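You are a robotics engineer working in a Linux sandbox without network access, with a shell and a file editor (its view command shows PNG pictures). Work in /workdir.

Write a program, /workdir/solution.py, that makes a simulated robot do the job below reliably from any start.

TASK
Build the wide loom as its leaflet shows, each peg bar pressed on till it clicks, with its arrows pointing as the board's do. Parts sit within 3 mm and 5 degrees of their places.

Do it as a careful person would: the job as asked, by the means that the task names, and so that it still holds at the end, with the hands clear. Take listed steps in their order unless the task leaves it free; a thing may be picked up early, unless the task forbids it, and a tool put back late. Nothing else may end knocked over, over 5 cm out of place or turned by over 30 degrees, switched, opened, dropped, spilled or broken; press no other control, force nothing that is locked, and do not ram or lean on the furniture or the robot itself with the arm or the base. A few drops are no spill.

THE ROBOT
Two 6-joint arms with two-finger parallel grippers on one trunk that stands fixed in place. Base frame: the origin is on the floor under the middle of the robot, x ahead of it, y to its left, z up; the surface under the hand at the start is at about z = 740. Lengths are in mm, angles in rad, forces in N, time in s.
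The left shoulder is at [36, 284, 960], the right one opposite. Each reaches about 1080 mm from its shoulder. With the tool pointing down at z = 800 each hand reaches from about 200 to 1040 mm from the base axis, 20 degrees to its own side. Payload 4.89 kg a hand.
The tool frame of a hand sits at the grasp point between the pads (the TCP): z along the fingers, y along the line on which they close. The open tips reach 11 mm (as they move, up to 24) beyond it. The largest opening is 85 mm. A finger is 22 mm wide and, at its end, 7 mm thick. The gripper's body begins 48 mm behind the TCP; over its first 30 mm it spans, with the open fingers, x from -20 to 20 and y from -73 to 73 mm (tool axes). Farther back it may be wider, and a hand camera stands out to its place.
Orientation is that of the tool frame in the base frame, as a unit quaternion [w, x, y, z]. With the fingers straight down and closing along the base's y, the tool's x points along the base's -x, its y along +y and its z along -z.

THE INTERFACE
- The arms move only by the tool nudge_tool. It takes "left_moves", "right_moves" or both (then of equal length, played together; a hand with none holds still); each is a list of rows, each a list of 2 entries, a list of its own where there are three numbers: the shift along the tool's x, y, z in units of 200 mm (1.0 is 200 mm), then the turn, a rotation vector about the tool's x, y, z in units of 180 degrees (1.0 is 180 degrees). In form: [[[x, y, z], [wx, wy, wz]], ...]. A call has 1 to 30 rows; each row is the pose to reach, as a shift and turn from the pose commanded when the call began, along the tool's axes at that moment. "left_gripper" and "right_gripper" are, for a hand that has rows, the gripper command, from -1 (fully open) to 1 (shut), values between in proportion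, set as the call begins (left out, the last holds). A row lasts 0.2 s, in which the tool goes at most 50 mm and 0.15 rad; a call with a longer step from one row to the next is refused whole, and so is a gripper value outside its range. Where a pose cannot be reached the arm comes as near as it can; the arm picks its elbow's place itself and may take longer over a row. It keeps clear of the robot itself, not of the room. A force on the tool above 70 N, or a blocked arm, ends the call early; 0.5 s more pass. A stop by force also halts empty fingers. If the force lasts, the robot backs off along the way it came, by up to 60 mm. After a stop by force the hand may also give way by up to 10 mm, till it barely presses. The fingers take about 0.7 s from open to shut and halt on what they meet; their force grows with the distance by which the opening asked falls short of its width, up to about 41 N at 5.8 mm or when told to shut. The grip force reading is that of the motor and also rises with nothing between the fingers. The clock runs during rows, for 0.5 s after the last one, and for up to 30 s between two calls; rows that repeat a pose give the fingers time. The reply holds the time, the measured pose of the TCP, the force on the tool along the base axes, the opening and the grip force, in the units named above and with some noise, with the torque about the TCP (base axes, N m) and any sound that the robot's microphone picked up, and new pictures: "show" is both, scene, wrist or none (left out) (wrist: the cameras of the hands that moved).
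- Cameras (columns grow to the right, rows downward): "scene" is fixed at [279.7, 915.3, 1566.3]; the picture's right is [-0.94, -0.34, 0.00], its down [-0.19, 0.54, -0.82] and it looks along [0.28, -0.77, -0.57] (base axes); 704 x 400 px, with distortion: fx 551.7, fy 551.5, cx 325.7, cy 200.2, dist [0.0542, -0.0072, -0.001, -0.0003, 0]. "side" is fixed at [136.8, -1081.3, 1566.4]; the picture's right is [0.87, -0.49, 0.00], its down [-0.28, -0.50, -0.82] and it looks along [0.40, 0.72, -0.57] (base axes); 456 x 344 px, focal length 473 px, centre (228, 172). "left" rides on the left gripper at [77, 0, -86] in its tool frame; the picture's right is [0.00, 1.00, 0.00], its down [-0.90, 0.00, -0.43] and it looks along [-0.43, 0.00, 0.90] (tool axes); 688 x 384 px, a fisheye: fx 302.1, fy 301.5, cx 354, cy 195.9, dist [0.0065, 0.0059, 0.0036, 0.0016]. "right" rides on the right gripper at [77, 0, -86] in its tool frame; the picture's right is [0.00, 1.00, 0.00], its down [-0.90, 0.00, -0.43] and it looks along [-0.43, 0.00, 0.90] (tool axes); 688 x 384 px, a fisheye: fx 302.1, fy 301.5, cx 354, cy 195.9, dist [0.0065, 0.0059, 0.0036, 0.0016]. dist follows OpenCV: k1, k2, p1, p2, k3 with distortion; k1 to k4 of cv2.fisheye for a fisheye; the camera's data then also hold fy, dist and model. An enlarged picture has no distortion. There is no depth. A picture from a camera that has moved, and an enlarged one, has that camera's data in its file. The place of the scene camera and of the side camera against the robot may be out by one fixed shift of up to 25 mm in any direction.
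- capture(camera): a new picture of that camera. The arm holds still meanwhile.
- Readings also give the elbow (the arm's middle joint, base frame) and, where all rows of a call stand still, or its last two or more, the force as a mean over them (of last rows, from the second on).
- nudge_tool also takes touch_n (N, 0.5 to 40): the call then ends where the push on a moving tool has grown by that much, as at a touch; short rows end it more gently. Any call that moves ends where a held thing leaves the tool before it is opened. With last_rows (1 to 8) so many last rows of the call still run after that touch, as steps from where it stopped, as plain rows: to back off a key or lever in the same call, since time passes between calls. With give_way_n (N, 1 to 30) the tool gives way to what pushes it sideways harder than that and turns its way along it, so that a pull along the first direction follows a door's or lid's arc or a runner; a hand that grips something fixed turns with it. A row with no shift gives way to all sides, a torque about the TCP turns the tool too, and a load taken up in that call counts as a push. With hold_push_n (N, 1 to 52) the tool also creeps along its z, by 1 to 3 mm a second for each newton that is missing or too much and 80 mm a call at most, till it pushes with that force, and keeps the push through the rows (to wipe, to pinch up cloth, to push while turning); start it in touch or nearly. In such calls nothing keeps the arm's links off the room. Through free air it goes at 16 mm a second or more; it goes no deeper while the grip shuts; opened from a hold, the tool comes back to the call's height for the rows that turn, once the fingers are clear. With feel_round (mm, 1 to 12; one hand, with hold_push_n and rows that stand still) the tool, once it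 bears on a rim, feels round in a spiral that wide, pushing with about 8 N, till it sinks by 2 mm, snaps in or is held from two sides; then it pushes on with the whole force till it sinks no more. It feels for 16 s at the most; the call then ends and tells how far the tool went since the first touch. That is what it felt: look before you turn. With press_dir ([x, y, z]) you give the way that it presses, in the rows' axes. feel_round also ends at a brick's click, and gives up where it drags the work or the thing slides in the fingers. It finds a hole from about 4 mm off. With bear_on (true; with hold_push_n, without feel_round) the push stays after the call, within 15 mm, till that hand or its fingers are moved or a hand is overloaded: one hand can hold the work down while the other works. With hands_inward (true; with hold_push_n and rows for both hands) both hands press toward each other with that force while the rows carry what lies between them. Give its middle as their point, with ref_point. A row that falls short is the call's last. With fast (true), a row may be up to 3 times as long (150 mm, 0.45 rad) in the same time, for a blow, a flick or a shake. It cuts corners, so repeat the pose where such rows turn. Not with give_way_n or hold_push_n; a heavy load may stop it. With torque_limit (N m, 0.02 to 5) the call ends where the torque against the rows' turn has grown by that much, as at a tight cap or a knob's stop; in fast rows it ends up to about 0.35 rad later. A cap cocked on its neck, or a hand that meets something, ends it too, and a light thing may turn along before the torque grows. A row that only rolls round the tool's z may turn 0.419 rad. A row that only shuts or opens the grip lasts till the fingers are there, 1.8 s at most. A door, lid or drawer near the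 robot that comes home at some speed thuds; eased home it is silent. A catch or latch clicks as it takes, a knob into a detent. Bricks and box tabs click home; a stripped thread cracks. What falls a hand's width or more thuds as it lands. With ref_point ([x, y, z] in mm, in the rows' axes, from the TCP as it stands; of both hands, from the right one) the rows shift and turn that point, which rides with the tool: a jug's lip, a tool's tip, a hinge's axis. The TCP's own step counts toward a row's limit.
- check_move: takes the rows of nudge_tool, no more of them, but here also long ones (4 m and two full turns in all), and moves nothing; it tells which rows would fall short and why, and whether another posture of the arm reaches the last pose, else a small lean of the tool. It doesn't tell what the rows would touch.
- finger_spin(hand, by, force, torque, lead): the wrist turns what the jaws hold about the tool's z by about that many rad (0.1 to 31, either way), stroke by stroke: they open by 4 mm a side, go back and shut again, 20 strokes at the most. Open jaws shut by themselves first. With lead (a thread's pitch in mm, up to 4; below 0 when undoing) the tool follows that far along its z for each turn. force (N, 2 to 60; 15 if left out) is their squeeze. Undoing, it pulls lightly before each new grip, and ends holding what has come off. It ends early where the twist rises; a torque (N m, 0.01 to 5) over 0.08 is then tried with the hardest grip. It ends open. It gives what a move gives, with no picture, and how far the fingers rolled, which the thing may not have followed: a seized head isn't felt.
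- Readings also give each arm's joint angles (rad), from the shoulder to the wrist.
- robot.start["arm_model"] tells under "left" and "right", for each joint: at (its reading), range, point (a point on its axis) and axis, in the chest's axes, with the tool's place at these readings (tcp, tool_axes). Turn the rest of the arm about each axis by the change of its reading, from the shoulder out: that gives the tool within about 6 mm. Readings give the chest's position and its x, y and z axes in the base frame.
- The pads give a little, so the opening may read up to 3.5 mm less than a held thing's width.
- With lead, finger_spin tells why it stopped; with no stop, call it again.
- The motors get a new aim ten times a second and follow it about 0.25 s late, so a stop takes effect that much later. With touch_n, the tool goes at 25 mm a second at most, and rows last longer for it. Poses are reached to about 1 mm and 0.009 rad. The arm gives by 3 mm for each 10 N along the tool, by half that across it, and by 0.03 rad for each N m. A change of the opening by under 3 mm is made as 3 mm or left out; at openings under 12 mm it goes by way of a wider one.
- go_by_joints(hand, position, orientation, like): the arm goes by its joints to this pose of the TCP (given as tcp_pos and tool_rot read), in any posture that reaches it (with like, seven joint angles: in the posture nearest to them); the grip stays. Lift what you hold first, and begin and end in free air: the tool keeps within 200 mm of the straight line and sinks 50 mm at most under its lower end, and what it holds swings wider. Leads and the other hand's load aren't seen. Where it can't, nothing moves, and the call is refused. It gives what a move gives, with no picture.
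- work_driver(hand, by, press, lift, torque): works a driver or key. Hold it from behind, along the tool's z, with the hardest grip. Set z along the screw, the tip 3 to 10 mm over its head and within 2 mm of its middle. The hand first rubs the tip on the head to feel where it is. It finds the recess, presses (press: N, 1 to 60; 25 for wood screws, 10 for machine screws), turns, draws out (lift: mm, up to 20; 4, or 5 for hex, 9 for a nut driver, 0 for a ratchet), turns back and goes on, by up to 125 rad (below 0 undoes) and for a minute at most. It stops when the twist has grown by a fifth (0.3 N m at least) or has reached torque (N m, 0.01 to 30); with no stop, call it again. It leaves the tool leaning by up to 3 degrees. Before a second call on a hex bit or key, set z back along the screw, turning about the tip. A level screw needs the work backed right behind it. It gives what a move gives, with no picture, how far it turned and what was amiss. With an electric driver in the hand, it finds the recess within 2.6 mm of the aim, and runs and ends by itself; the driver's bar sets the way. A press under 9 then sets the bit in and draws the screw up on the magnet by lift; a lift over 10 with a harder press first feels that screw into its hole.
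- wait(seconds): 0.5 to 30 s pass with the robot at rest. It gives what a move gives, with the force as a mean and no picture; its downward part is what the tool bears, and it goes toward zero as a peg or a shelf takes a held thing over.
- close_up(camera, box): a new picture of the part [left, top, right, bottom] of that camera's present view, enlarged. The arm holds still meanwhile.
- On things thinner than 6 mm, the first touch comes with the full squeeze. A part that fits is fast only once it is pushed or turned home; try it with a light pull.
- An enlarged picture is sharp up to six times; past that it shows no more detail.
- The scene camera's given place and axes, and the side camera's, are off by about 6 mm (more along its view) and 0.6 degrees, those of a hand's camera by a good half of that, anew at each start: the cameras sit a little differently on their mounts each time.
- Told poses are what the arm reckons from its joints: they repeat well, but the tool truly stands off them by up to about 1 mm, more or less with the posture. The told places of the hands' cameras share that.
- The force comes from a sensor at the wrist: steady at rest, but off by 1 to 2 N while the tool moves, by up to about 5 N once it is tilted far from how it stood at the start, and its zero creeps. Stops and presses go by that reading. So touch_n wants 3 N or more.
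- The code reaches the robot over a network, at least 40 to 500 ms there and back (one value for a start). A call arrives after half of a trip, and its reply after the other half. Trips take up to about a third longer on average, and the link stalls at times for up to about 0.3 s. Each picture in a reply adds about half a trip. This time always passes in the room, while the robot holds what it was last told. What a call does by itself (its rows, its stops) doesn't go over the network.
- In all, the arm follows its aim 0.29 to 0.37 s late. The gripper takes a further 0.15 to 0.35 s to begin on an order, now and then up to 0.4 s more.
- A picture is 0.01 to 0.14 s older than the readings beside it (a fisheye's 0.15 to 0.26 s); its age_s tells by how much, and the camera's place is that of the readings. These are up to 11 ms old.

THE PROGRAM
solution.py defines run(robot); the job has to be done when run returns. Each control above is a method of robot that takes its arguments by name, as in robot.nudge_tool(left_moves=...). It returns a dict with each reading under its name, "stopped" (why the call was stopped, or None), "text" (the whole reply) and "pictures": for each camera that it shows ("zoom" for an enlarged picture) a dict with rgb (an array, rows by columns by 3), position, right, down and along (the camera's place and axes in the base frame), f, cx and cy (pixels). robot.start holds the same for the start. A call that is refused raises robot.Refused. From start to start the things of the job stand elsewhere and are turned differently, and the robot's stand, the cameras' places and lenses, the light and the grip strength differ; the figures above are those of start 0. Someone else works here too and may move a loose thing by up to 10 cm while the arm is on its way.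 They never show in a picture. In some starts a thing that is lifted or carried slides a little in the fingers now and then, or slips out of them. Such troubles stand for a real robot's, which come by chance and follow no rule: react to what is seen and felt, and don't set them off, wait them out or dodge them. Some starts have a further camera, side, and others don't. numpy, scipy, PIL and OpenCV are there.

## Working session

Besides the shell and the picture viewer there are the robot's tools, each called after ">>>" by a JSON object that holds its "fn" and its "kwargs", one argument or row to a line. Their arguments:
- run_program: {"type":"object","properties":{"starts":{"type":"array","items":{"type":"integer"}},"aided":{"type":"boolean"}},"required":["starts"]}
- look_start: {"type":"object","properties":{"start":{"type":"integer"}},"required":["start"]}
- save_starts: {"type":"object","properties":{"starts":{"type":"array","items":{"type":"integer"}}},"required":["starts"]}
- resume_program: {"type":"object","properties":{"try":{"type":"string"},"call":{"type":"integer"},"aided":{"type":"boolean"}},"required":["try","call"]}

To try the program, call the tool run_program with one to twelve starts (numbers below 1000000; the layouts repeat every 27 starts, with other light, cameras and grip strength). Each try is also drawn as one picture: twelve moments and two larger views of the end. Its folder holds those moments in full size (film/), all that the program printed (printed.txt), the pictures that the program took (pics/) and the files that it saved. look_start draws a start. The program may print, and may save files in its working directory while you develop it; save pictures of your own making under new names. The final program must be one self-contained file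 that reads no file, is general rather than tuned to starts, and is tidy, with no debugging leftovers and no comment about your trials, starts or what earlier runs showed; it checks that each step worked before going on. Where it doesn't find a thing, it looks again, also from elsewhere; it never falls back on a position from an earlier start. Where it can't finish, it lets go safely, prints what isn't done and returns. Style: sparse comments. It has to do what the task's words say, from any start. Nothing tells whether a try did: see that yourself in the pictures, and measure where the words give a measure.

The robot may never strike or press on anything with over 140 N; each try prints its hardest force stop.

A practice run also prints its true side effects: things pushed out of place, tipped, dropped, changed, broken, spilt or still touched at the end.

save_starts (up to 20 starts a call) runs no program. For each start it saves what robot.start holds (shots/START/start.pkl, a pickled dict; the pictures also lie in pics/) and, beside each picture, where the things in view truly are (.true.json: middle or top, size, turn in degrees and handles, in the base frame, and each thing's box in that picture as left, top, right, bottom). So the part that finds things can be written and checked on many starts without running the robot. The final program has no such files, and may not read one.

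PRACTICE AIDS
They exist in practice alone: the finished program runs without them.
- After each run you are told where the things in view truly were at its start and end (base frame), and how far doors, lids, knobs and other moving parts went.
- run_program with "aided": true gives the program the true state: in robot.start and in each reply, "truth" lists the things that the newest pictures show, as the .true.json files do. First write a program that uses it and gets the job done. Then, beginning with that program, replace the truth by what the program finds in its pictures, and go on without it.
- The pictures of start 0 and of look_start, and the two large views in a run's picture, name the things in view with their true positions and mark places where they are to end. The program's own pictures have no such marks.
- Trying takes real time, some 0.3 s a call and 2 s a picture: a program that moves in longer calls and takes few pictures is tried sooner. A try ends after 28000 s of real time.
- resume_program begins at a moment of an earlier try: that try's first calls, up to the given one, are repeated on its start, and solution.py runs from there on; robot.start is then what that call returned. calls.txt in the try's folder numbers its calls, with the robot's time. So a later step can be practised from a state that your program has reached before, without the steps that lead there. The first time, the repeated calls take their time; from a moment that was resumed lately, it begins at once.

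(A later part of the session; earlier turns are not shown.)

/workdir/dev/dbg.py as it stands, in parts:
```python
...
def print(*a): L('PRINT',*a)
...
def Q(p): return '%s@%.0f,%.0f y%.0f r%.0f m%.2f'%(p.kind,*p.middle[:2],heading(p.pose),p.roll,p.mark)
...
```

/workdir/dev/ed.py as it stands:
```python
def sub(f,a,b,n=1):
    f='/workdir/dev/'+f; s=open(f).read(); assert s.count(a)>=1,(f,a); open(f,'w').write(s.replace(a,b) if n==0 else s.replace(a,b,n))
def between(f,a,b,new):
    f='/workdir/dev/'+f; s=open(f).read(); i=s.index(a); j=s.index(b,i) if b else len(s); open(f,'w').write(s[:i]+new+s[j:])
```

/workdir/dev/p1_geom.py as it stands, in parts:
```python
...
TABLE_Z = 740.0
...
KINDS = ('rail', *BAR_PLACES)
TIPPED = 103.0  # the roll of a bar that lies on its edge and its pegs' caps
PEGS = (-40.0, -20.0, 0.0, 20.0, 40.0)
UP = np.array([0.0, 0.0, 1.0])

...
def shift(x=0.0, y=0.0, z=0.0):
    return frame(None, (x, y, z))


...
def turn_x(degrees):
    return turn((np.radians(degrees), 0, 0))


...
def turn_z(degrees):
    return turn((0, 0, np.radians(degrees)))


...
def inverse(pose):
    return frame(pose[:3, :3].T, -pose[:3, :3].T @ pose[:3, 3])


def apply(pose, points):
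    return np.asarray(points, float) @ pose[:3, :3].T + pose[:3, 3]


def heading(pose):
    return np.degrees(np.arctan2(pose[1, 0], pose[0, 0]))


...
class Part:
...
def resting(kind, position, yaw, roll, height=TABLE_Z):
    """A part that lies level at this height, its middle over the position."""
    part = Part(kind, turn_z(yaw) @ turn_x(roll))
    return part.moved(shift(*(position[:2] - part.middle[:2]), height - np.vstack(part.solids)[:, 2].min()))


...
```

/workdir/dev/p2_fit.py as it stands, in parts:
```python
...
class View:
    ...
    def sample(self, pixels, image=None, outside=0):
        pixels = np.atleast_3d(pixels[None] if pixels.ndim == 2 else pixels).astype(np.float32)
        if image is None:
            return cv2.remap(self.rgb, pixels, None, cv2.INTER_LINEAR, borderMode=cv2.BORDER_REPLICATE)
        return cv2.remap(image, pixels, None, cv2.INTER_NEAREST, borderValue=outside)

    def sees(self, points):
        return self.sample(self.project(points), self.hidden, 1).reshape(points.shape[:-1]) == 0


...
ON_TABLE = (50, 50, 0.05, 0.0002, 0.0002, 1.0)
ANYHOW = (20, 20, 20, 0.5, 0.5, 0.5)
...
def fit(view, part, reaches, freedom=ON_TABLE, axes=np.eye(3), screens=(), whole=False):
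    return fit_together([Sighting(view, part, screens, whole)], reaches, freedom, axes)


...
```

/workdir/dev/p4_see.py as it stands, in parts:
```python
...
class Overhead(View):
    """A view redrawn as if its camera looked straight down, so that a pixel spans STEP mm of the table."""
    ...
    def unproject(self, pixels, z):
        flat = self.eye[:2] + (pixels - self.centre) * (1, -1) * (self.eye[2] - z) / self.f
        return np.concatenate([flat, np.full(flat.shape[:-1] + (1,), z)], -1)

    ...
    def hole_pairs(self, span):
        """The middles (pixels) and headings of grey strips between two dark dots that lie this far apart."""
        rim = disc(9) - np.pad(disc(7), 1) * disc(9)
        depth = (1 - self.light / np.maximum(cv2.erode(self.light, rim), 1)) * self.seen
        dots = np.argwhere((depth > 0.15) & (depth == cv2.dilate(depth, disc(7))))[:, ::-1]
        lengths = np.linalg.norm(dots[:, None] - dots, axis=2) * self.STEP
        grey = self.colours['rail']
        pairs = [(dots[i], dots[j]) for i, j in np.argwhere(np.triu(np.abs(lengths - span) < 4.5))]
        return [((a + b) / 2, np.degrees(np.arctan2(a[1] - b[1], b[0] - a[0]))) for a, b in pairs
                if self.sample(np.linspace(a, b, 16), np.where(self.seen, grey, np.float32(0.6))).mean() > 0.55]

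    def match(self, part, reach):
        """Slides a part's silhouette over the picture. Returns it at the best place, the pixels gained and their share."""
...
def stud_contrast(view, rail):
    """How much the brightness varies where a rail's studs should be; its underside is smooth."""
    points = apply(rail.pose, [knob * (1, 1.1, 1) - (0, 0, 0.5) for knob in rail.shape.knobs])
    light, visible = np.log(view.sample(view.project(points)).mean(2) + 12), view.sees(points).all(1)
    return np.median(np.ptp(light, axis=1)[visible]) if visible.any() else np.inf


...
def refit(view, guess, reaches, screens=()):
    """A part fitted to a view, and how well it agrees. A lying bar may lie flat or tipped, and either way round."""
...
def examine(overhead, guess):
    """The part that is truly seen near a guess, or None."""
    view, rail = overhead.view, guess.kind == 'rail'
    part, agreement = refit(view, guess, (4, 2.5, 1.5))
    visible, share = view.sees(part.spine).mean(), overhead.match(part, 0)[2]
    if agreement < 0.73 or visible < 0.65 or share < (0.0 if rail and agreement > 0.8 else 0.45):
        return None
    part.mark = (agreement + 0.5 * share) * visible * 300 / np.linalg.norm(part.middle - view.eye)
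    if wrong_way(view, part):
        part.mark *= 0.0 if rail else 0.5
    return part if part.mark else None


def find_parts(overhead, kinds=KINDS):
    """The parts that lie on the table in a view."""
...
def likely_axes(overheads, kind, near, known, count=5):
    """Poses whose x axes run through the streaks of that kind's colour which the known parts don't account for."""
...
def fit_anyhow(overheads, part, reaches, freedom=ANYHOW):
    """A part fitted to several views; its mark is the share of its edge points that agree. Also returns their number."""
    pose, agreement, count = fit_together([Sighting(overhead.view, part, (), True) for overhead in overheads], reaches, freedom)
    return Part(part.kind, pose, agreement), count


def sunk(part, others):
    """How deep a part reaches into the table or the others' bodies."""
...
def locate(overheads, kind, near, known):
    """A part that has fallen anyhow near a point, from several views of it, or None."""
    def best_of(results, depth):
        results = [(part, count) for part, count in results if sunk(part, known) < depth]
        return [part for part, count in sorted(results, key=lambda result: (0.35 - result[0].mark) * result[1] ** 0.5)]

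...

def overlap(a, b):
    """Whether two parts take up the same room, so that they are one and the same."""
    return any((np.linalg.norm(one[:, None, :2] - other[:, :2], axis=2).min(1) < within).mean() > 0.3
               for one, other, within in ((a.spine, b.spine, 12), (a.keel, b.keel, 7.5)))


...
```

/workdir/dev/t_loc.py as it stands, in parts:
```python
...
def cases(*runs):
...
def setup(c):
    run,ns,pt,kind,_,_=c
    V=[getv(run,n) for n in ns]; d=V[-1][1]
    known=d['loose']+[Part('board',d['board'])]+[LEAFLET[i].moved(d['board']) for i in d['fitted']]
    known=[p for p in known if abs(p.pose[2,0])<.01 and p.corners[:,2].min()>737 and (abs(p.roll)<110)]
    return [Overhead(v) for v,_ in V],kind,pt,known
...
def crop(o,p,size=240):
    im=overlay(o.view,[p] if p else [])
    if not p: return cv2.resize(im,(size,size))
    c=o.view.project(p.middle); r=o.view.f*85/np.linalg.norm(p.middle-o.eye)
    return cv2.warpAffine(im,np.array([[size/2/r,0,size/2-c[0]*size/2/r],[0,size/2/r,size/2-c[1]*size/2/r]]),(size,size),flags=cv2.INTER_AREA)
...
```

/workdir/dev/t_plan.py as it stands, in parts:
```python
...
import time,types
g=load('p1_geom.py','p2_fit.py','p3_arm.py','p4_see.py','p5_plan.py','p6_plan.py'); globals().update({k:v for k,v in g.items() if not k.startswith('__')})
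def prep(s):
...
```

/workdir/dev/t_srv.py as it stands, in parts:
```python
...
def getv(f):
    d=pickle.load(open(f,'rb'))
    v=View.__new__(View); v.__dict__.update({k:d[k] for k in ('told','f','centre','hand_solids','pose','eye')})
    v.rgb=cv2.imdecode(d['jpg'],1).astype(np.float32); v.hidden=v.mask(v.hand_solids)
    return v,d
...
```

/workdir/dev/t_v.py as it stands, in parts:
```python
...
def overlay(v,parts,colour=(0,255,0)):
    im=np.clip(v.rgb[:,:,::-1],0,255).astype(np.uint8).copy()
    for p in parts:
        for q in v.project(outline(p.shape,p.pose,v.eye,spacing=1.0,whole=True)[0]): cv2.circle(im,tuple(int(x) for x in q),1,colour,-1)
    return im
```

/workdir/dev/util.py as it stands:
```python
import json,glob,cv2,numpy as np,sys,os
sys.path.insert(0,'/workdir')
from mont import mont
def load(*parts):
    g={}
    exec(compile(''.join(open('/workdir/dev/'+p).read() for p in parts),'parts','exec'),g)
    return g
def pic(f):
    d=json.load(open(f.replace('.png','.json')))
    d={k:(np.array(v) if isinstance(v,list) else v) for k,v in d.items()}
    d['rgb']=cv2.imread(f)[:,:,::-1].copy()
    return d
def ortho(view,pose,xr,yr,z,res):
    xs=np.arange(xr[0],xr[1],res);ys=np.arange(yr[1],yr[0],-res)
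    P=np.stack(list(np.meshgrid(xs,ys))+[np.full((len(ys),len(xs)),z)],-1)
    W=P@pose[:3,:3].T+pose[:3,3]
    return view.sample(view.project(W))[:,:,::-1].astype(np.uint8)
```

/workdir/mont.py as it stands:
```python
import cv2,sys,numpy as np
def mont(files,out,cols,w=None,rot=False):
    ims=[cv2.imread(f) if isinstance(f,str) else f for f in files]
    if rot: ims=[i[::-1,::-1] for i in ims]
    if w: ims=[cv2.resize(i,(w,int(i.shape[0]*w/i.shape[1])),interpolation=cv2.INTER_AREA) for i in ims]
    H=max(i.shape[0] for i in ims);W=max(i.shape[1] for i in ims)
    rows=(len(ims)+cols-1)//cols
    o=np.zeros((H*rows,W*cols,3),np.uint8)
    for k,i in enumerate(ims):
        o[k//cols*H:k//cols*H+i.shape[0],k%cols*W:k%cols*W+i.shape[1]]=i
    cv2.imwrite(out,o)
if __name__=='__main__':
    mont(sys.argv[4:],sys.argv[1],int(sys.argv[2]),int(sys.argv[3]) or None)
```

View /workdir/pics/a.png

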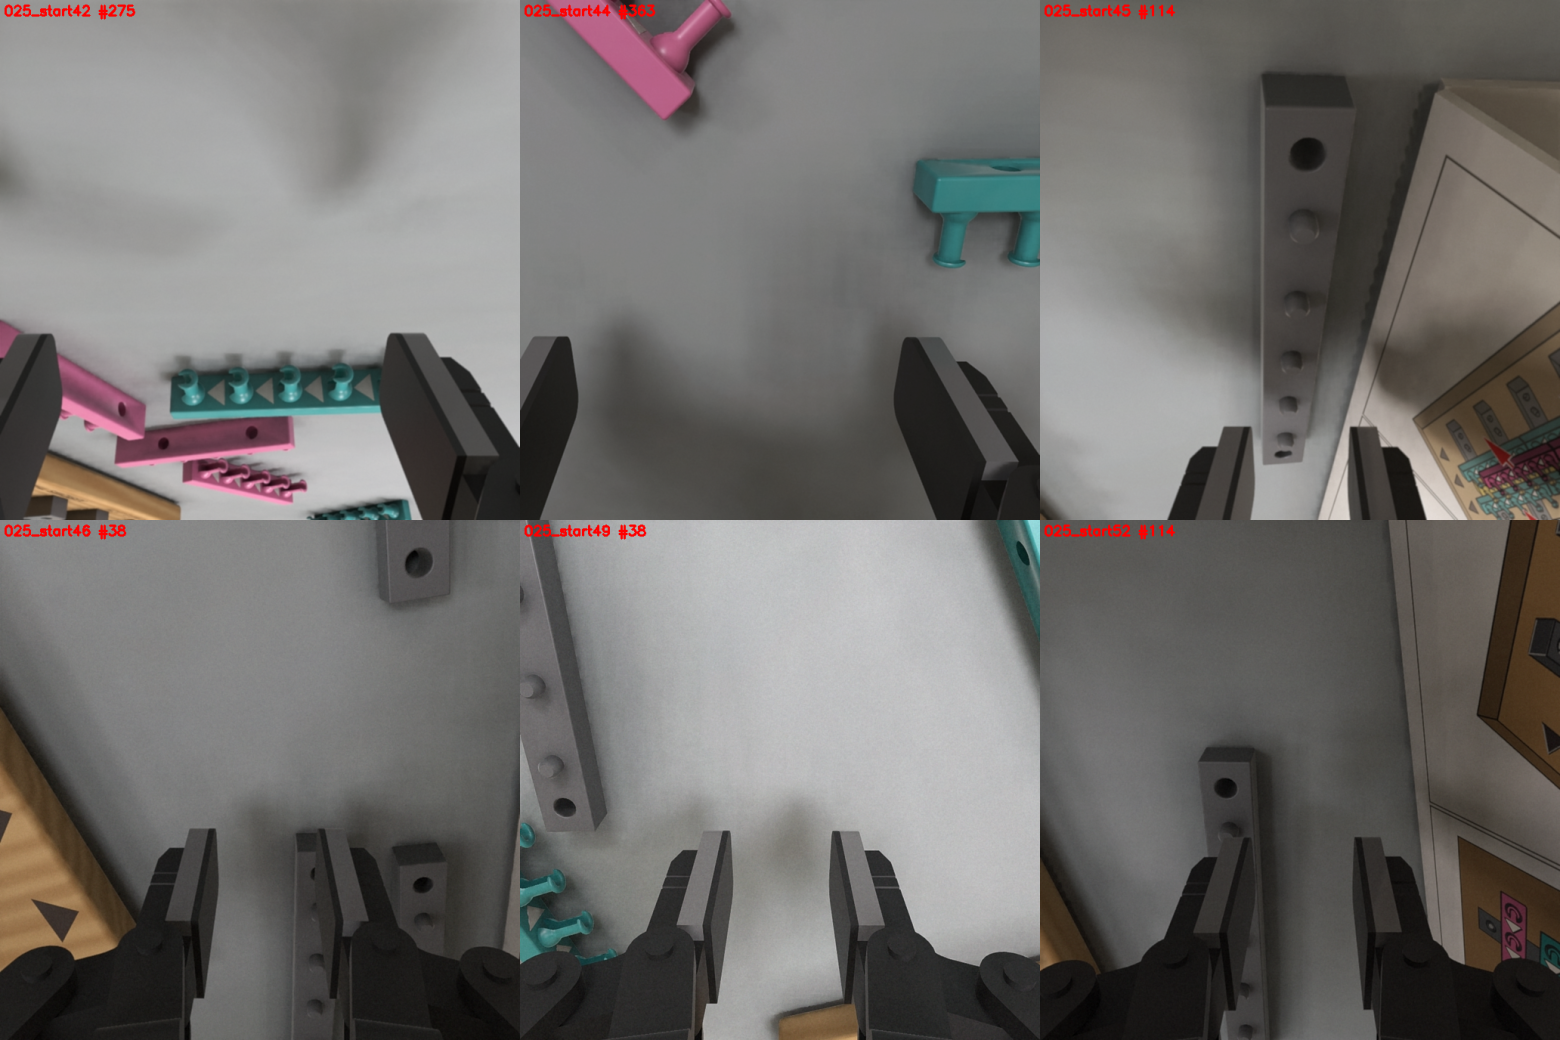

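```bash
cd /workdir; awk '$1>244 && $1<420' runs/025_start45/log.txt | cut -c1-150; echo; awk '$1>300 && $1<400' runs/025_start47/log.txt | cut -c1-150; cat dev/t_v.py; cat dev/t_loc.py
```

```text
 244.2 #110 look [969.  89.] left [940 100 866 lean 12] loose 11 miss {}
 244.2 #110 PICK left rail@969,89 y-89 r-0 m1.60 use 2 cost 161 [966 95 771 lean 31]
 253.6 #114    fit rail (1.2 1.7 -0.0 | 0.0 -0.0 -0.3) 0.55 308
 253.6 #114 FORGET rail@969,89 y-89 r-0 m1.60
 253.6 #114 !! pick Trouble a part does not lie as it was seen
 253.6 #114 PRINT Trying again: a part does not lie as it was seen
 263.1 #118 look [969.  89.] left [936 88 897 lean 12] loose 10 miss {'rail': 1}
 268.0 #120 look [969.  89.] left [926 104 893 lean 12] loose 10 miss {'rail': 1}
 272.9 #122 look [969.  89.] left [945 112 897 lean 12] loose 10 miss {'rail': 1}
 272.9 #122 LOCATE rail rail@971,89 y90 r127 m0.78 z6 pitch -0 2.8s
 280.4 #124 look [971.  89.] left [927 104 894 lean 12] loose 11 miss {}
 280.4 #124 FORGET rail@971,89 y90 r127 m4.00
 285.6 #126 look [971.  89.] left [938 87 896 lean 12] loose 10 miss {'rail': 1}
 290.4 #128 look [971.  89.] left [927 104 894 lean 12] loose 10 miss {'rail': 1}
 295.2 #130 look [971.  89.] left [946 112 898 lean 12] loose 10 miss {'rail': 1}
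 295.2 #130 LOCATE rail rail@970,89 y90 r128 m0.77 z7 pitch -0 3.7s
 295.2 #130 PICK left rail@970,89 y90 r128 m4.00 use 2 cost 174 [965 95 769 lean 31]
 312.3 #135    fit rail (0.1 -0.6 -0.8 | -0.0 0.1 -0.1) 0.67 205
 313.9 #136    settle [-0.5  0.2 -0.4]
 319.6 #139    gap 16.0/19.5
 319.6 #139 PUT rail@555,120 y120 r100 m0.00 [539 118 779 lean 46]
 331.8 #142    feel 5 -> False [ 0.1 -0.3 -0.1]
 344.9 #148 look [555. 120.] left [552 122 870 lean 0] loose 11 miss {}
 344.9 #148 FORGET rail@555,120 y120 r90 m0.00
 349.7 #150 look [555. 120.] left [550 108 900 lean 0] loose 11 miss {}
 354.5 #152 look [555. 120.] left [544 126 900 lean 0] loose 11 miss {}
 359.4 #154 look [555. 120.] left [563 130 900 lean 0] loose 11 miss {}
 359.4 #154 PICK right rail@557,120 y-58 r0 m1.61 use 0 cost 26 [557 120 766 lean 0]
 373.4 #158    fit rail (0.2 -0.6 0.0 | 0.0 0.0 -0.6) 0.87 315
 375.0 #159    settle [-0.1  0.3  0.2]
 380.9 #162    gap 16.0/16.2
 380.9 #162 INSTALL rail [25.  0.]
 385.9 #164    fit rail (-0.8 0.5 -0.4 | 0.0 0.8 -0.4) 1.00 219
 385.9 #164    fit board (0.4 -0.1 0.0 | 0.0 0.0 0.0) 0.93 1002
 390.8 #167    fit rail (-0.5 -0.1 -0.2 | 0.2 0.4 -0.1) 1.00 224
 390.8 #167    fit board (-0.3 0.2 0.1 | 0.0 0.0 0.0) 0.97 872
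 395.6 #170    settle [ 0.2 -0.3 -0.4  0.2 -0.4 -0.2]
 400.1 #171    feel 7 -> True [0.5 0.3 4.3]
 403.2 #174    fit rail (0.8 -0.0 -0.0 | -0.0 -0.0 -0.1) 0.97 315
 403.2 #174 PRINT Fitted part 4 of 14 (rail)
 412.6 #177 look [807. 219.] left [803 220 870 lean 0] loose 10 miss {}
 412.6 #177 PICK left yellow@807,219 y-87 r90 m1.72 use 1 cost 65 [792 209 761 lean 30]
 419.3 #180    fit yellow (-0.5 -0.0 -0.1 | -0.0 0.1 0.0) 0.95 419

 301.1 #133 look [1005.   80.] left [952 97 858 lean 24] loose 11 miss {}
 301.1 #133 PICK left rail@1006,79 y-87 r-0 m1.93 use 2 cost 184 [999 85 772 lean 33]
 311.3 #137    fit rail (-0.5 0.2 -0.0 | 0.0 0.0 -0.2) 0.87 277
 314.9 #139    settle [ 0.2 -0.6 -0.4]
 321.1 #142    gap 16.3/16.2
 321.1 #142 PUT rail@660,325 y0 r-0 m0.00 [654 319 772 lean 34]
 334.4 #145    feel 5 -> True [ 0.7 -0.1  6.1]
 342.7 #150 look [660. 325.] left [655 325 870 lean 0] loose 11 miss {}
 342.7 #150 FORGET rail@660,325 y0 r0 m0.00
 347.5 #152 look [660. 325.] left [660 313 899 lean 0] loose 11 miss {}
 352.5 #154 look [660. 325.] left [648 327 900 lean 0] loose 11 miss {}
 357.5 #156 look [660. 325.] left [664 337 901 lean 0] loose 11 miss {}
 357.5 #156 PICK left rail@660,325 y-179 r0 m1.72 use 0 cost 21 [660 325 766 lean 0]
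 367.6 #160    fit rail (-0.5 -0.2 0.0 | -0.0 0.0 0.2) 0.87 315
 369.5 #161    settle [-0.3  0.2  0.2]
 375.4 #164    gap 16.0/16.2
 375.4 #164 INSTALL rail [25.  0.]
 379.1 #166    fit rail (-0.2 0.2 -0.1 | -0.0 0.6 -0.0) 0.96 219
 379.1 #166    fit board (0.2 -0.1 0.1 | 0.0 -0.0 0.1) 0.98 1006
 384.2 #169    fit rail (0.2 0.2 -0.1 | -0.0 -0.2 -0.0) 0.98 214
 384.2 #169    fit board (-0.1 0.2 0.0 | 0.0 -0.0 -0.0) 0.98 829
 384.2 #169    settle [ 0.   0.1 -0.1  0.1  0.3  0.6]
 389.3 #170    feel 7 -> True [0.4 0.1 4.5]
 392.6 #173    fit rail (-0.9 0.1 -0.0 | 0.0 0.0 -0.0) 0.97 315
 392.6 #173 PRINT Fitted part 4 of 14 (rail)
from util import *
import pickle
os.chdir('/workdir')
g=load(*sorted(os.path.basename(f) for f in glob.glob('/workdir/dev/p[1-9]_*.py'))); globals().update({k:v for k,v in g.items() if not k.startswith('__')})
def getv(run,n):
    d=pickle.load(open(glob.glob('/workdir/runs/%s/v%04d.pkl'%(run if 'start' in run else run+'*',n))[0],'rb'))
    v=View.__new__(View); v.__dict__.update({k:d[k] for k in ('told','f','centre','hand_solids','pose','eye')})
    v.rgb=cv2.imdecode(d['jpg'],1).astype(np.float32); v.hidden=v.mask(v.hand_solids)
    d['loose']=[Part(k,p) for k,p in d['loose']]
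    return v,d
def P(p): return '(%.1f %.1f %.1f | %.1f %.1f %.1f)'%(*p[:3,3],*np.degrees(rotvec(p)))
def Q(p): return '%s@%.0f,%.0f,%.0f y%.0f r%.0f m%.2f'%(p.kind,*p.middle,heading(p.pose),p.roll,p.mark)
def overlay(v,parts,colour=(0,255,0)):
    im=np.clip(v.rgb[:,:,::-1],0,255).astype(np.uint8).copy()
    for p in parts:
        for q in v.project(outline(p.shape,p.pose,v.eye,spacing=1.0,whole=True)[0]): cv2.circle(im,tuple(int(x) for x in q),1,colour,-1)
    return im
import sys; sys.path.insert(0,'/workdir/dev'); sys.path.insert(0,'/workdir')
from t_v import *
from mont import mont
import re,time
def cases(*runs):
    out=[]
    for f in sorted(sum((glob.glob('runs/%s*/log.txt'%r) for r in runs),[])):
        L=open(f).read().split('\n'); run=f.split('/')[1]; first=False
        for i,l in enumerate(L):
            if 'DROP' in l or 'left the fingers' in l: first=True
            if 'Fitted' in l: first=False
            if 'LOCATE' in l:
                looks=[x for x in L[max(i-5,0):i] if ' look ' in x][-3:]
                pt=looks[-1].split('[')[1].split(']')[0]
                ns=[int(x.split()[1][1:]) for x in looks if pt in x and 'None' not in x]
                out.append((run,ns,np.array(pt.split(),float),l.split()[3],first,' '.join(l.split()[4:]))); first=False
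    return out
def setup(c):
    run,ns,pt,kind,_,_=c
    V=[getv(run,n) for n in ns]; d=V[-1][1]
    known=d['loose']+[Part('board',d['board'])]+[LEAFLET[i].moved(d['board']) for i in d['fitted']]
    known=[p for p in known if abs(p.pose[2,0])<.01 and p.corners[:,2].min()>737 and (abs(p.roll)<110)]
    return [Overhead(v) for v,_ in V],kind,pt,known
def Z(p): return p and '%s p%.0f'%(Q(p),np.degrees(np.arcsin(p.pose[2,0])))
def crop(o,p,size=240):
    im=overlay(o.view,[p] if p else [])
    if not p: return cv2.resize(im,(size,size))
    c=o.view.project(p.middle); r=o.view.f*85/np.linalg.norm(p.middle-o.eye)
    return cv2.warpAffine(im,np.array([[size/2/r,0,size/2-c[0]*size/2/r],[0,size/2/r,size/2-c[1]*size/2/r]]),(size,size),flags=cv2.INTER_AREA)
if __name__=='__main__':
    C=[c for c in cases(*sys.argv[1].split(',')) if c[4]]
    sel=list(map(int,sys.argv[2:])) or range(len(C)); ims=[]
    for i in sel:
        c=C[i]; a=setup(c); t=time.time(); p=locate(*a)
        print(i,c[0][4:],c[1][-1],Z(p),'%.0fs'%(time.time()-t),'| was',c[5][:36])
        im=crop(a[0][1],p); cv2.putText(im,str(i),(3,18),0,0.7,(0,0,255),2); ims.append(im)
    mont(ims,'pics/a.png',6)
```

```bash
cd /workdir; cat > /tmp/a.py <<'E'
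import sys; sys.path.insert(0,'/workdir/dev'); sys.path.insert(0,'/workdir')
from t_loc import *
ims=[]
v,d=getv('025_start45',114)
p=[p for p in d['loose'] if p.kind=='rail'][0]
pose,a,n=fit(v,p,(4,2.5,1.5,1)); print(a,n,stud_contrast(v,Part('rail',pose)))
ims.append(overlay(v,[Part('rail',pose)]))
for n in (110,118,120,122):
    v,d=getv('025_start45',n); o=Overhead(v)
    scale = (o.eye[2] - TABLE_Z) / (o.eye[2] - TABLE_Z - 11)
    q,a=refit(v,p,(4,2.5,1.5))
    print(n,[(o.unproject(px,751).round(),round(y)) for px,y in o.hole_pairs(126*scale)],a,o.match(q,0)[2],v.sees(q.spine).mean(),stud_contrast(v,q))
    ims.append(crop(o,q,600))
mont(ims,'pics/a.png',3,520)
E
python3 /tmp/a.py
```

```text
0.564935064935065 308 0.71778774
110 [] 0.9203539823008849 -0.049122095 1.0 0.31033516
118 [] 0.76 -0.016652029 1.0 0.54635954
120 [] 0.89 -0.09089882 1.0 0.34712887
122 [(array([774.,  54., 751.]), -48)] 0.7788944723618091 0.22251832 1.0 0.37592268
```

View /workdir/pics/a.png

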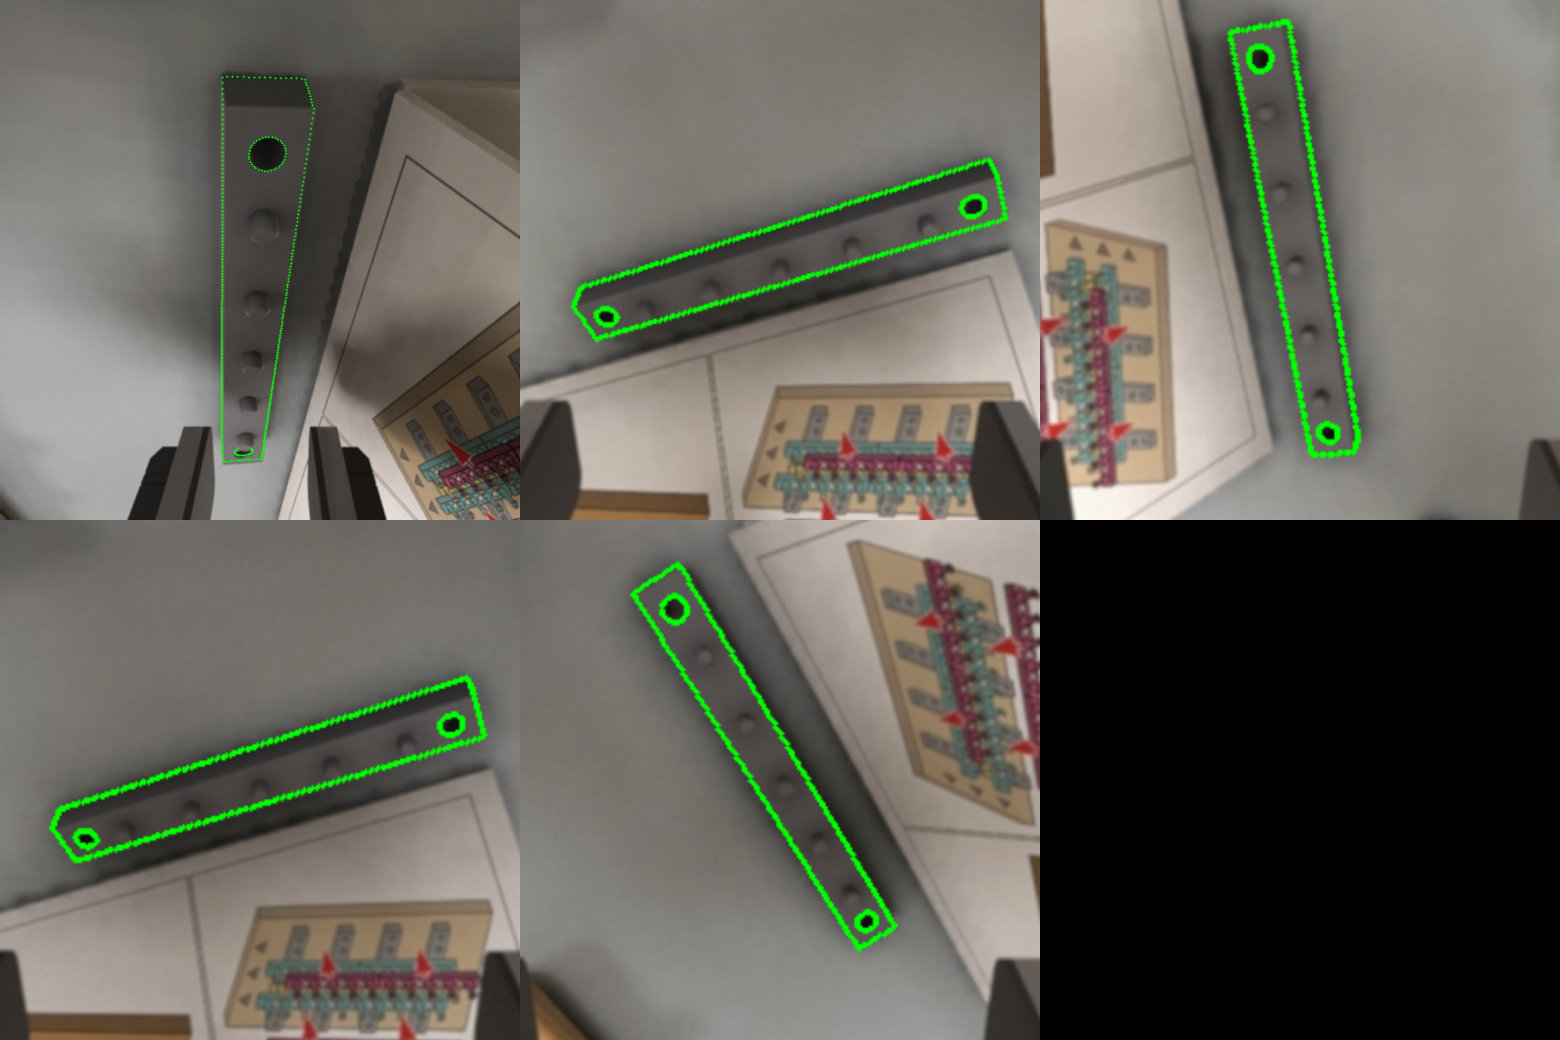

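```bash
cd /workdir; cat > dev/t_rails.py <<'E'
# rail detections in all saved wide views: python3 dev/t_rails.py TAG RUNS
import sys; sys.path.insert(0,'/workdir/dev'); sys.path.insert(0,'/workdir')
from t_v import *
import re,time
from multiprocessing import Pool
def wide(runs):
    out=[]
    for f in sorted(sum((glob.glob('runs/%s*/log.txt'%r) for r in runs),[])):
        run=f.split('/')[1]; nf=0
        out+=[(run,int(os.path.basename(x)[1:5])) for x in sorted(glob.glob('runs/%s/v*.pkl'%run))[:4]]
        for l in open(f):
            if 'Fitted' in l: nf+=1
            if ' look ' in l and 'None' not in l and nf<4: out.append((run,int(l.split()[1][1:])))
    return out
def one(c):
    cv2.setNumThreads(1)
    try: v,d=getv(*c)
    except Exception: return []
    return [(p.pose,p.mark) for p in find_parts(Overhead(v),['rail'])]
if __name__=='__main__':
    C=wide(sys.argv[2].split(',')); t=time.time()
    with Pool(2) as p: R=p.map(one,C,4)
    pickle.dump(dict(zip(C,R)),open('/tmp/rails_%s.pkl'%sys.argv[1],'wb')); print(len(C),'views',sum(map(len,R)),'rails',time.time()-t)
E
OMP_NUM_THREADS=1 python3 dev/t_rails.py old 022,024,025; grep -n "" runs/024_start25/log.txt | grep -E 'DROP|PICK|PUT|LOCATE|FORGET|!!|Fitted|gap' | cut -c1-140 | sed -n 1,70p
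```

```text
875 views 434 rails 24.596613883972168
3:  71.7 #33 PICK left rail@798,207 y-81 r0 m2.06 use 0 cost 22 [798 207 766 lean 0]
6:  86.2 #41    gap 16.0/16.2
7:  89.5 #42 DROP 0 rail [-97.  31.  80.]
8:  93.2 #44 !! step Trouble the part left the fingers
13: 108.2 #51 LOCATE rail rail@718,164 y160 r90 m0.90 z28 pitch 0 2.6s
14: 108.2 #51 PICK left rail@718,164 y160 r90 m4.00 use 1 cost 111 [723 177 782 lean 0]
18: 125.8 #60    gap 54.1/53.5
19: 125.8 #60 PUT rail@640,450 y150 r34 m0.00 [638 447 771 lean 56]
22: 146.4 #68 PICK left rail@637,446 y-30 r-0 m1.77 use 0 cost 21 [637 446 766 lean 0]
25: 160.2 #76    gap 16.0/16.2
34: 175.7 #85 PRINT Fitted part 1 of 14 (rail)
36: 180.0 #88 PICK left rail@862,184 y-88 r0 m1.75 use 0 cost 27 [862 184 766 lean 0]
39: 196.0 #97    gap 16.0/16.2
40: 199.2 #98 DROP 1 rail [-60.  57.  80.]
41: 202.9 #100 !! step Trouble the part left the fingers
46: 218.2 #107 LOCATE rail rail@772,96 y-170 r-3 m0.90 z26 pitch 14 2.4s
47: 218.2 #107 PICK left rail@772,96 y-170 r-3 m4.00 use 0 cost 145 [800 101 777 lean 14]
50: 237.8 #116    gap 16.0/16.8
59: 252.9 #126 PRINT Fitted part 2 of 14 (rail)
61: 262.4 #129 PICK right rail@794,-39 y-88 r0 m1.70 use 0 cost 30 [794 -39 766 lean 0]
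64: 278.1 #138    gap 16.0/16.2
65: 281.2 #139 DROP 2 rail [81. 44. 81.]
66: 285.1 #141 !! step Trouble the part left the fingers
71: 299.6 #148 LOCATE rail None 2.4s
81: 362.0 #171 LOCATE rail rail@710,-14 y36 r-141 m0.94 z28 pitch -0 2.4s
85: 381.2 #178 LOCATE rail rail@710,-13 y35 r-142 m0.98 z28 pitch -0 2.6s
86: 381.2 #178 PICK right rail@710,-13 y35 r-142 m4.00 use 2 cost 154 [711 -15 786 lean 0]
89: 400.1 #186    gap 19.5/19.8
90: 400.1 #186 PUT rail@545,-160 y30 r-114 m0.00 [550 -168 778 lean 28]
93: 418.7 #194 PICK right rail@857,0 y-100 r0 m1.98 use 0 cost 35 [848 -49 766 lean 0]
96: 432.7 #202    gap 16.0/16.2
105: 449.7 #212 PRINT Fitted part 3 of 14 (rail)
107: 454.4 #215 FORGET rail@545,-160 y30 r-90 m0.00
111: 469.3 #221 LOCATE rail None 1.6s
121: 513.5 #240 LOCATE rail rail@545,-161 y30 r-141 m0.89 z8 pitch -0 1.5s
125: 532.7 #247 LOCATE rail None 2.0s
129: 552.9 #254 LOCATE rail rail@545,-160 y30 r-141 m0.83 z9 pitch -0 2.0s
133: 573.3 #261 LOCATE rail None 1.1s
137: 592.2 #268 LOCATE rail rail@545,-160 y-150 r140 m0.98 z7 pitch 0 1.8s
141: 612.4 #275 LOCATE rail None 1.0s
145: 631.1 #282 LOCATE rail rail@545,-160 y31 r-146 m0.94 z7 pitch -0 2.0s
149: 650.9 #289 LOCATE rail rail@545,-160 y30 r-143 m0.93 z7 pitch 0 1.6s
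150: 650.9 #289 PICK right rail@545,-160 y30 r-143 m4.00 use 2 cost 132 [546 -162 766 lean 0]
153: 668.6 #297    gap 19.5/19.9
154: 668.6 #297 PUT rail@545,-160 y30 r-115 m0.00 [550 -168 777 lean 28]
157: 686.1 #305 FORGET rail@545,-160 y30 r-90 m0.00
161: 701.0 #311 LOCATE rail None 2.0s
171: 757.5 #333 LOCATE rail rail@547,-164 y-149 r-40 m0.86 z12 pitch 0 1.0s
175: 775.8 #340 LOCATE rail None 1.4s
179: 795.7 #347 LOCATE rail rail@546,-164 y-149 r-40 m0.83 z12 pitch 0 1.4s
183: 815.5 #354 LOCATE rail None 0.9s
187: 834.2 #361 LOCATE rail None 2.6s
191: 854.5 #368 LOCATE rail rail@546,-163 y31 r142 m0.91 z7 pitch -0 1.7s
195: 873.7 #375 LOCATE rail None 1.4s
213: 972.7 #417 LOCATE rail None 2.0s
217: 992.3 #424 LOCATE rail None 2.1s
224:1035.2 #439 PICK right rail@545,-162 y-149 r0 m1.41 use 0 cost 22 [545 -162 766 lean 0]
227:1048.7 #447 !! pick Trouble the fingers did not get hold of a part
230:1051.8 #450 FORGET rail@545,-161 y-149 r0 m0.00
234:1066.7 #456 LOCATE rail None 1.7s
244:1122.5 #478 LOCATE rail rail@546,-164 y31 r40 m0.85 z12 pitch -0 0.9s
248:1140.6 #485 LOCATE rail None 0.8s
252:1159.2 #492 LOCATE rail rail@546,-164 y-149 r-40 m0.83 z12 pitch 0 1.6s
256:1179.0 #499 LOCATE rail rail@545,-161 y31 r-17 m0.77 z12 pitch -0 0.9s
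257:1179.0 #499 PICK right rail@545,-161 y31 r-17 m4.00 use 0 cost 131 [567 -149 768 lean 0]
259:1189.0 #503 FORGET rail@545,-161 y31 r-17 m4.00
260:1189.0 #503 !! pick Trouble a part does not lie as it was seen
265:1204.4 #510 LOCATE rail rail@545,-162 y31 r-16 m0.78 z12 pitch -0 2.3s
266:1204.4 #510 PICK right rail@545,-162 y31 r-16 m4.00 use 0 cost 131 [524 -175 768 lean 0]
268:1215.0 #514 FORGET rail@545,-162 y31 r-16 m4.00
```

```bash
cd /workdir; cat > /tmp/a.py <<'E'
import sys; sys.path.insert(0,'/workdir/dev'); sys.path.insert(0,'/workdir')
from t_loc import *
ims=[]
p=resting('rail',np.array([545,-160.]),30,-142)
for n in (217,219,221):
    v,d=getv('024_start25',n); o=Overhead(v)
    ims.append(np.clip(o.rgb[:,:,::-1],0,255).astype(np.uint8)); 
for n in (217,219,221):
    v,d=getv('024_start25',n); o=Overhead(v)
    ims.append(cv2.cvtColor((o.colours['rail']*255).astype(np.uint8),cv2.COLOR_GRAY2BGR))
for n in (118,120,122):
    v,d=getv('025_start45',n); o=Overhead(v)
    ims.append(cv2.cvtColor((o.colours['rail']*255).astype(np.uint8),cv2.COLOR_GRAY2BGR))
mont(ims,'pics/a.png',3,480)
E
python3 /tmp/a.py
```

```text
(no output)
```

View /workdir/pics/a.png

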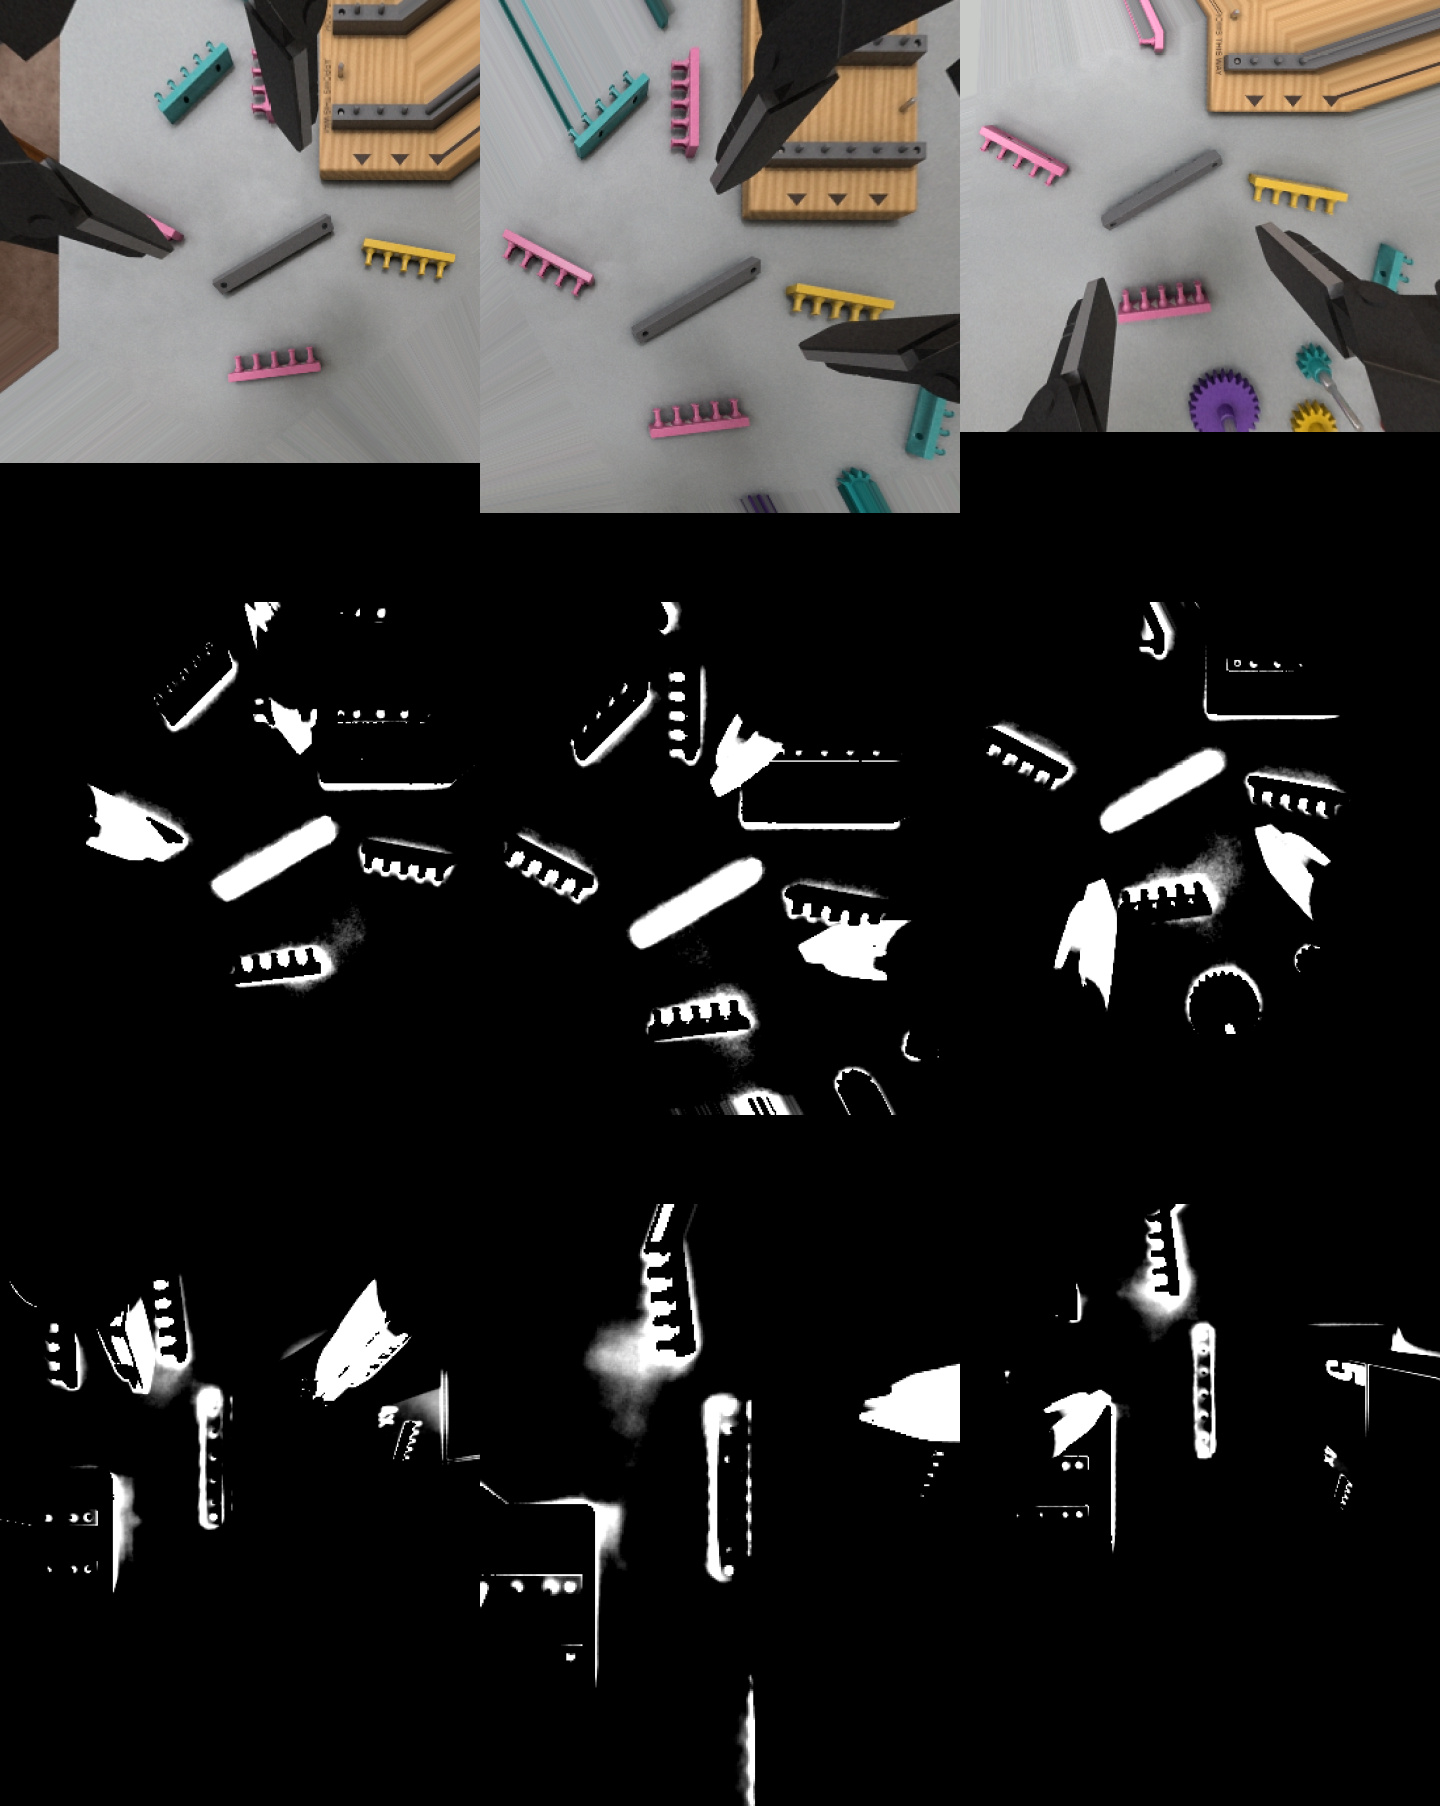

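```bash
cd /workdir; cp -r dev /tmp/dev_c5_0; cat > dev/t_loc2.py <<'E'
# all locate calls of some runs: python3 dev/t_loc2.py TAG RUNS [kind]
import sys; sys.path.insert(0,'/workdir/dev'); sys.path.insert(0,'/workdir')
from t_loc import *
from multiprocessing import Pool
def one(c):
    cv2.setNumThreads(1)
    try: a=setup(c)
    except Exception as e: return None
    p=locate(*a); return p and (p.kind,p.pose,p.mark)
if __name__=='__main__':
    C=[c for c in cases(*sys.argv[2].split(',')) if len(c[1])>1 and (len(sys.argv)<4 or c[3]==sys.argv[3])]; t=time.time()
    with Pool(2) as p: R=p.map(one,C,2)
    pickle.dump((C,R),open('/tmp/loc_%s.pkl'%sys.argv[1],'wb')); print(len(C),'cases',sum(r is not None for r in R),'found',time.time()-t)
E
OMP_NUM_THREADS=1 python3 dev/t_loc2.py old 022,023,024,025
```

```text
208 cases 145 found 346.05269622802734
```

```bash
cd /workdir; cat > /tmp/e.py <<'E'
import sys; sys.path.insert(0,'/workdir/dev')
from ed import *
sub('p1_geom.py',"""TIPPED = 103.0  # the roll of a bar that lies on its edge and its pegs' caps
""","""TIPPED = 103.0  # the roll of a bar that lies on its edge and its pegs' caps
RAIL_ROLLS, BAR_ROLLS = (0, 90, -90, 142, -142), (0, 90, -90, TIPPED, -TIPPED)  # how they can lie on a level top
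""")
sub('p4_see.py',"""        grey = self.colours['rail']
        pairs =""","""        grey = np.where(self.seen, self.saturation < 0.2, 0.8).astype(np.float32)
        pairs =""")
sub('p4_see.py',"self.sample(np.linspace(a, b, 16), np.where(self.seen, grey, np.float32(0.6))).mean() > 0.55]","self.sample(np.linspace(a, b, 16), grey).mean() > 0.75]")
sub('p4_see.py',"share < (0.0 if rail and agreement > 0.8 else 0.45)","share < (-0.5 if rail and agreement > 0.8 else 0.45)")
between('p4_see.py',"    def best_of(results, depth):","def overlap(","""    def plausible(part, depth):
        if kind == 'rail' and part.pose[2, 2] > 0.6 and np.median([stud_contrast(overhead.view, part) for overhead in overheads]) < 0.2:
            return False
        return sunk(part, known) < depth

    def ranked(guesses, reaches, depth, freedom=ANYHOW):
        results = [fit_anyhow(overheads, part, reaches, freedom) for part in guesses]
        results.sort(key=lambda result: (0.35 - result[0].mark) * result[1] ** 0.5)
        return [part for part, _ in results if plausible(part, depth)]

    turns = [turn_x(roll) for roll in range(0, 360, 30)] + [turn_x(roll) @ turn_z(180) for roll in (-30, 0, 30)]
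    guesses = [Part(kind, axis @ way @ shift(z=-6.5)) for axis in likely_axes(overheads, kind, near, known) for way in turns]
    found = ranked(ranked(guesses, (9, 6, 4, 2.5), 5)[:8], (4, 2.5, 1.5, 1.2), 3)
    if not found or found[0].mark < 0.66:
        return None
    best = found[0]
    lying = [resting(kind, best.middle, heading(best.pose), roll) for roll in (RAIL_ROLLS if kind == 'rail' else BAR_ROLLS)]
    for level in ranked(lying, (4, 2, 1.2), 2, ON_TABLE)[:1]:
        if level.mark > best.mark - 0.1 and np.linalg.norm(level.middle - best.middle) < 8:
            return level
    return best


""")
E
python3 /tmp/e.py; OMP_NUM_THREADS=1 python3 dev/t_rails.py new 022,024,025; cat > /tmp/cmp_rails.py <<'E'
import sys; sys.path.insert(0,'/workdir/dev'); sys.path.insert(0,'/workdir')
from t_loc import *
A,B=[pickle.load(open('/tmp/rails_%s.pkl'%t,'rb')) for t in ('old','new')]
ims=[]
for c in A:
    a,b=[[Part('rail',*x) for x in R[c]] for R in (A,B)]
    for tag,x,y in (('lost',a,b),('new',b,a)):
        for p in x:
            if not any(np.linalg.norm(p.middle-q.middle)<4 for q in y):
                v,d=getv(*c); o=Overhead(v)
                onb=d['board'] is not None and (np.abs(apply(inverse(d['board']), p.spine)[:, :2]) < (123, 80)).all(1).any()
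                if onb: continue
                print(len(ims),tag,c,Q(p)); im=crop(o,p,200); cv2.putText(im,str(len(ims)),(3,18),0,0.7,(0,0,255),2); ims.append(im)
mont(ims,'pics/a.png',8)
E
python3 /tmp/cmp_rails.py
```

```text
875 views 460 rails 38.0978798866272
0 new ('024_start14', 8) rail@706,67,748 y-94 r-0 m0.41
1 new ('024_start18', 57) rail@969,87,748 y-90 r-0 m0.80
2 new ('024_start18', 76) rail@784,90,748 y-174 r-0 m0.73
3 new ('024_start18', 128) rail@671,-92,748 y-102 r0 m0.82
4 new ('024_start18', 130) rail@671,-92,748 y-102 r0 m1.07
5 new ('024_start18', 132) rail@671,-92,748 y-102 r0 m1.15
6 new ('024_start18', 135) rail@671,-92,748 y-102 r0 m0.79
7 new ('024_start18', 148) rail@671,-91,748 y-102 r-0 m0.73
8 new ('024_start18', 154) rail@671,-92,748 y-102 r0 m1.01
9 new ('024_start18', 363) rail@970,88,748 y-90 r-0 m1.31
10 new ('024_start23', 8) rail@888,-151,748 y-96 r-0 m0.39
11 new ('024_start23', 10) rail@900,35,748 y-89 r0 m0.52
12 new ('024_start26', 3) rail@836,252,748 y-87 r-0 m0.48
13 new ('024_start26', 5) rail@771,359,748 y-83 r-0 m0.55
14 new ('024_start3', 5) rail@838,66,748 y-69 r0 m0.55
15 new ('025_start45', 110) rail@970,88,748 y-89 r-0 m1.19
16 new ('025_start45', 120) rail@970,89,748 y-89 r-0 m0.98
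17 new ('025_start45', 124) rail@970,88,748 y-89 r-0 m1.00
18 new ('025_start45', 128) rail@970,89,748 y-89 r-0 m0.94
19 new ('025_start48', 8) rail@853,-154,748 y-92 r-0 m0.36
```

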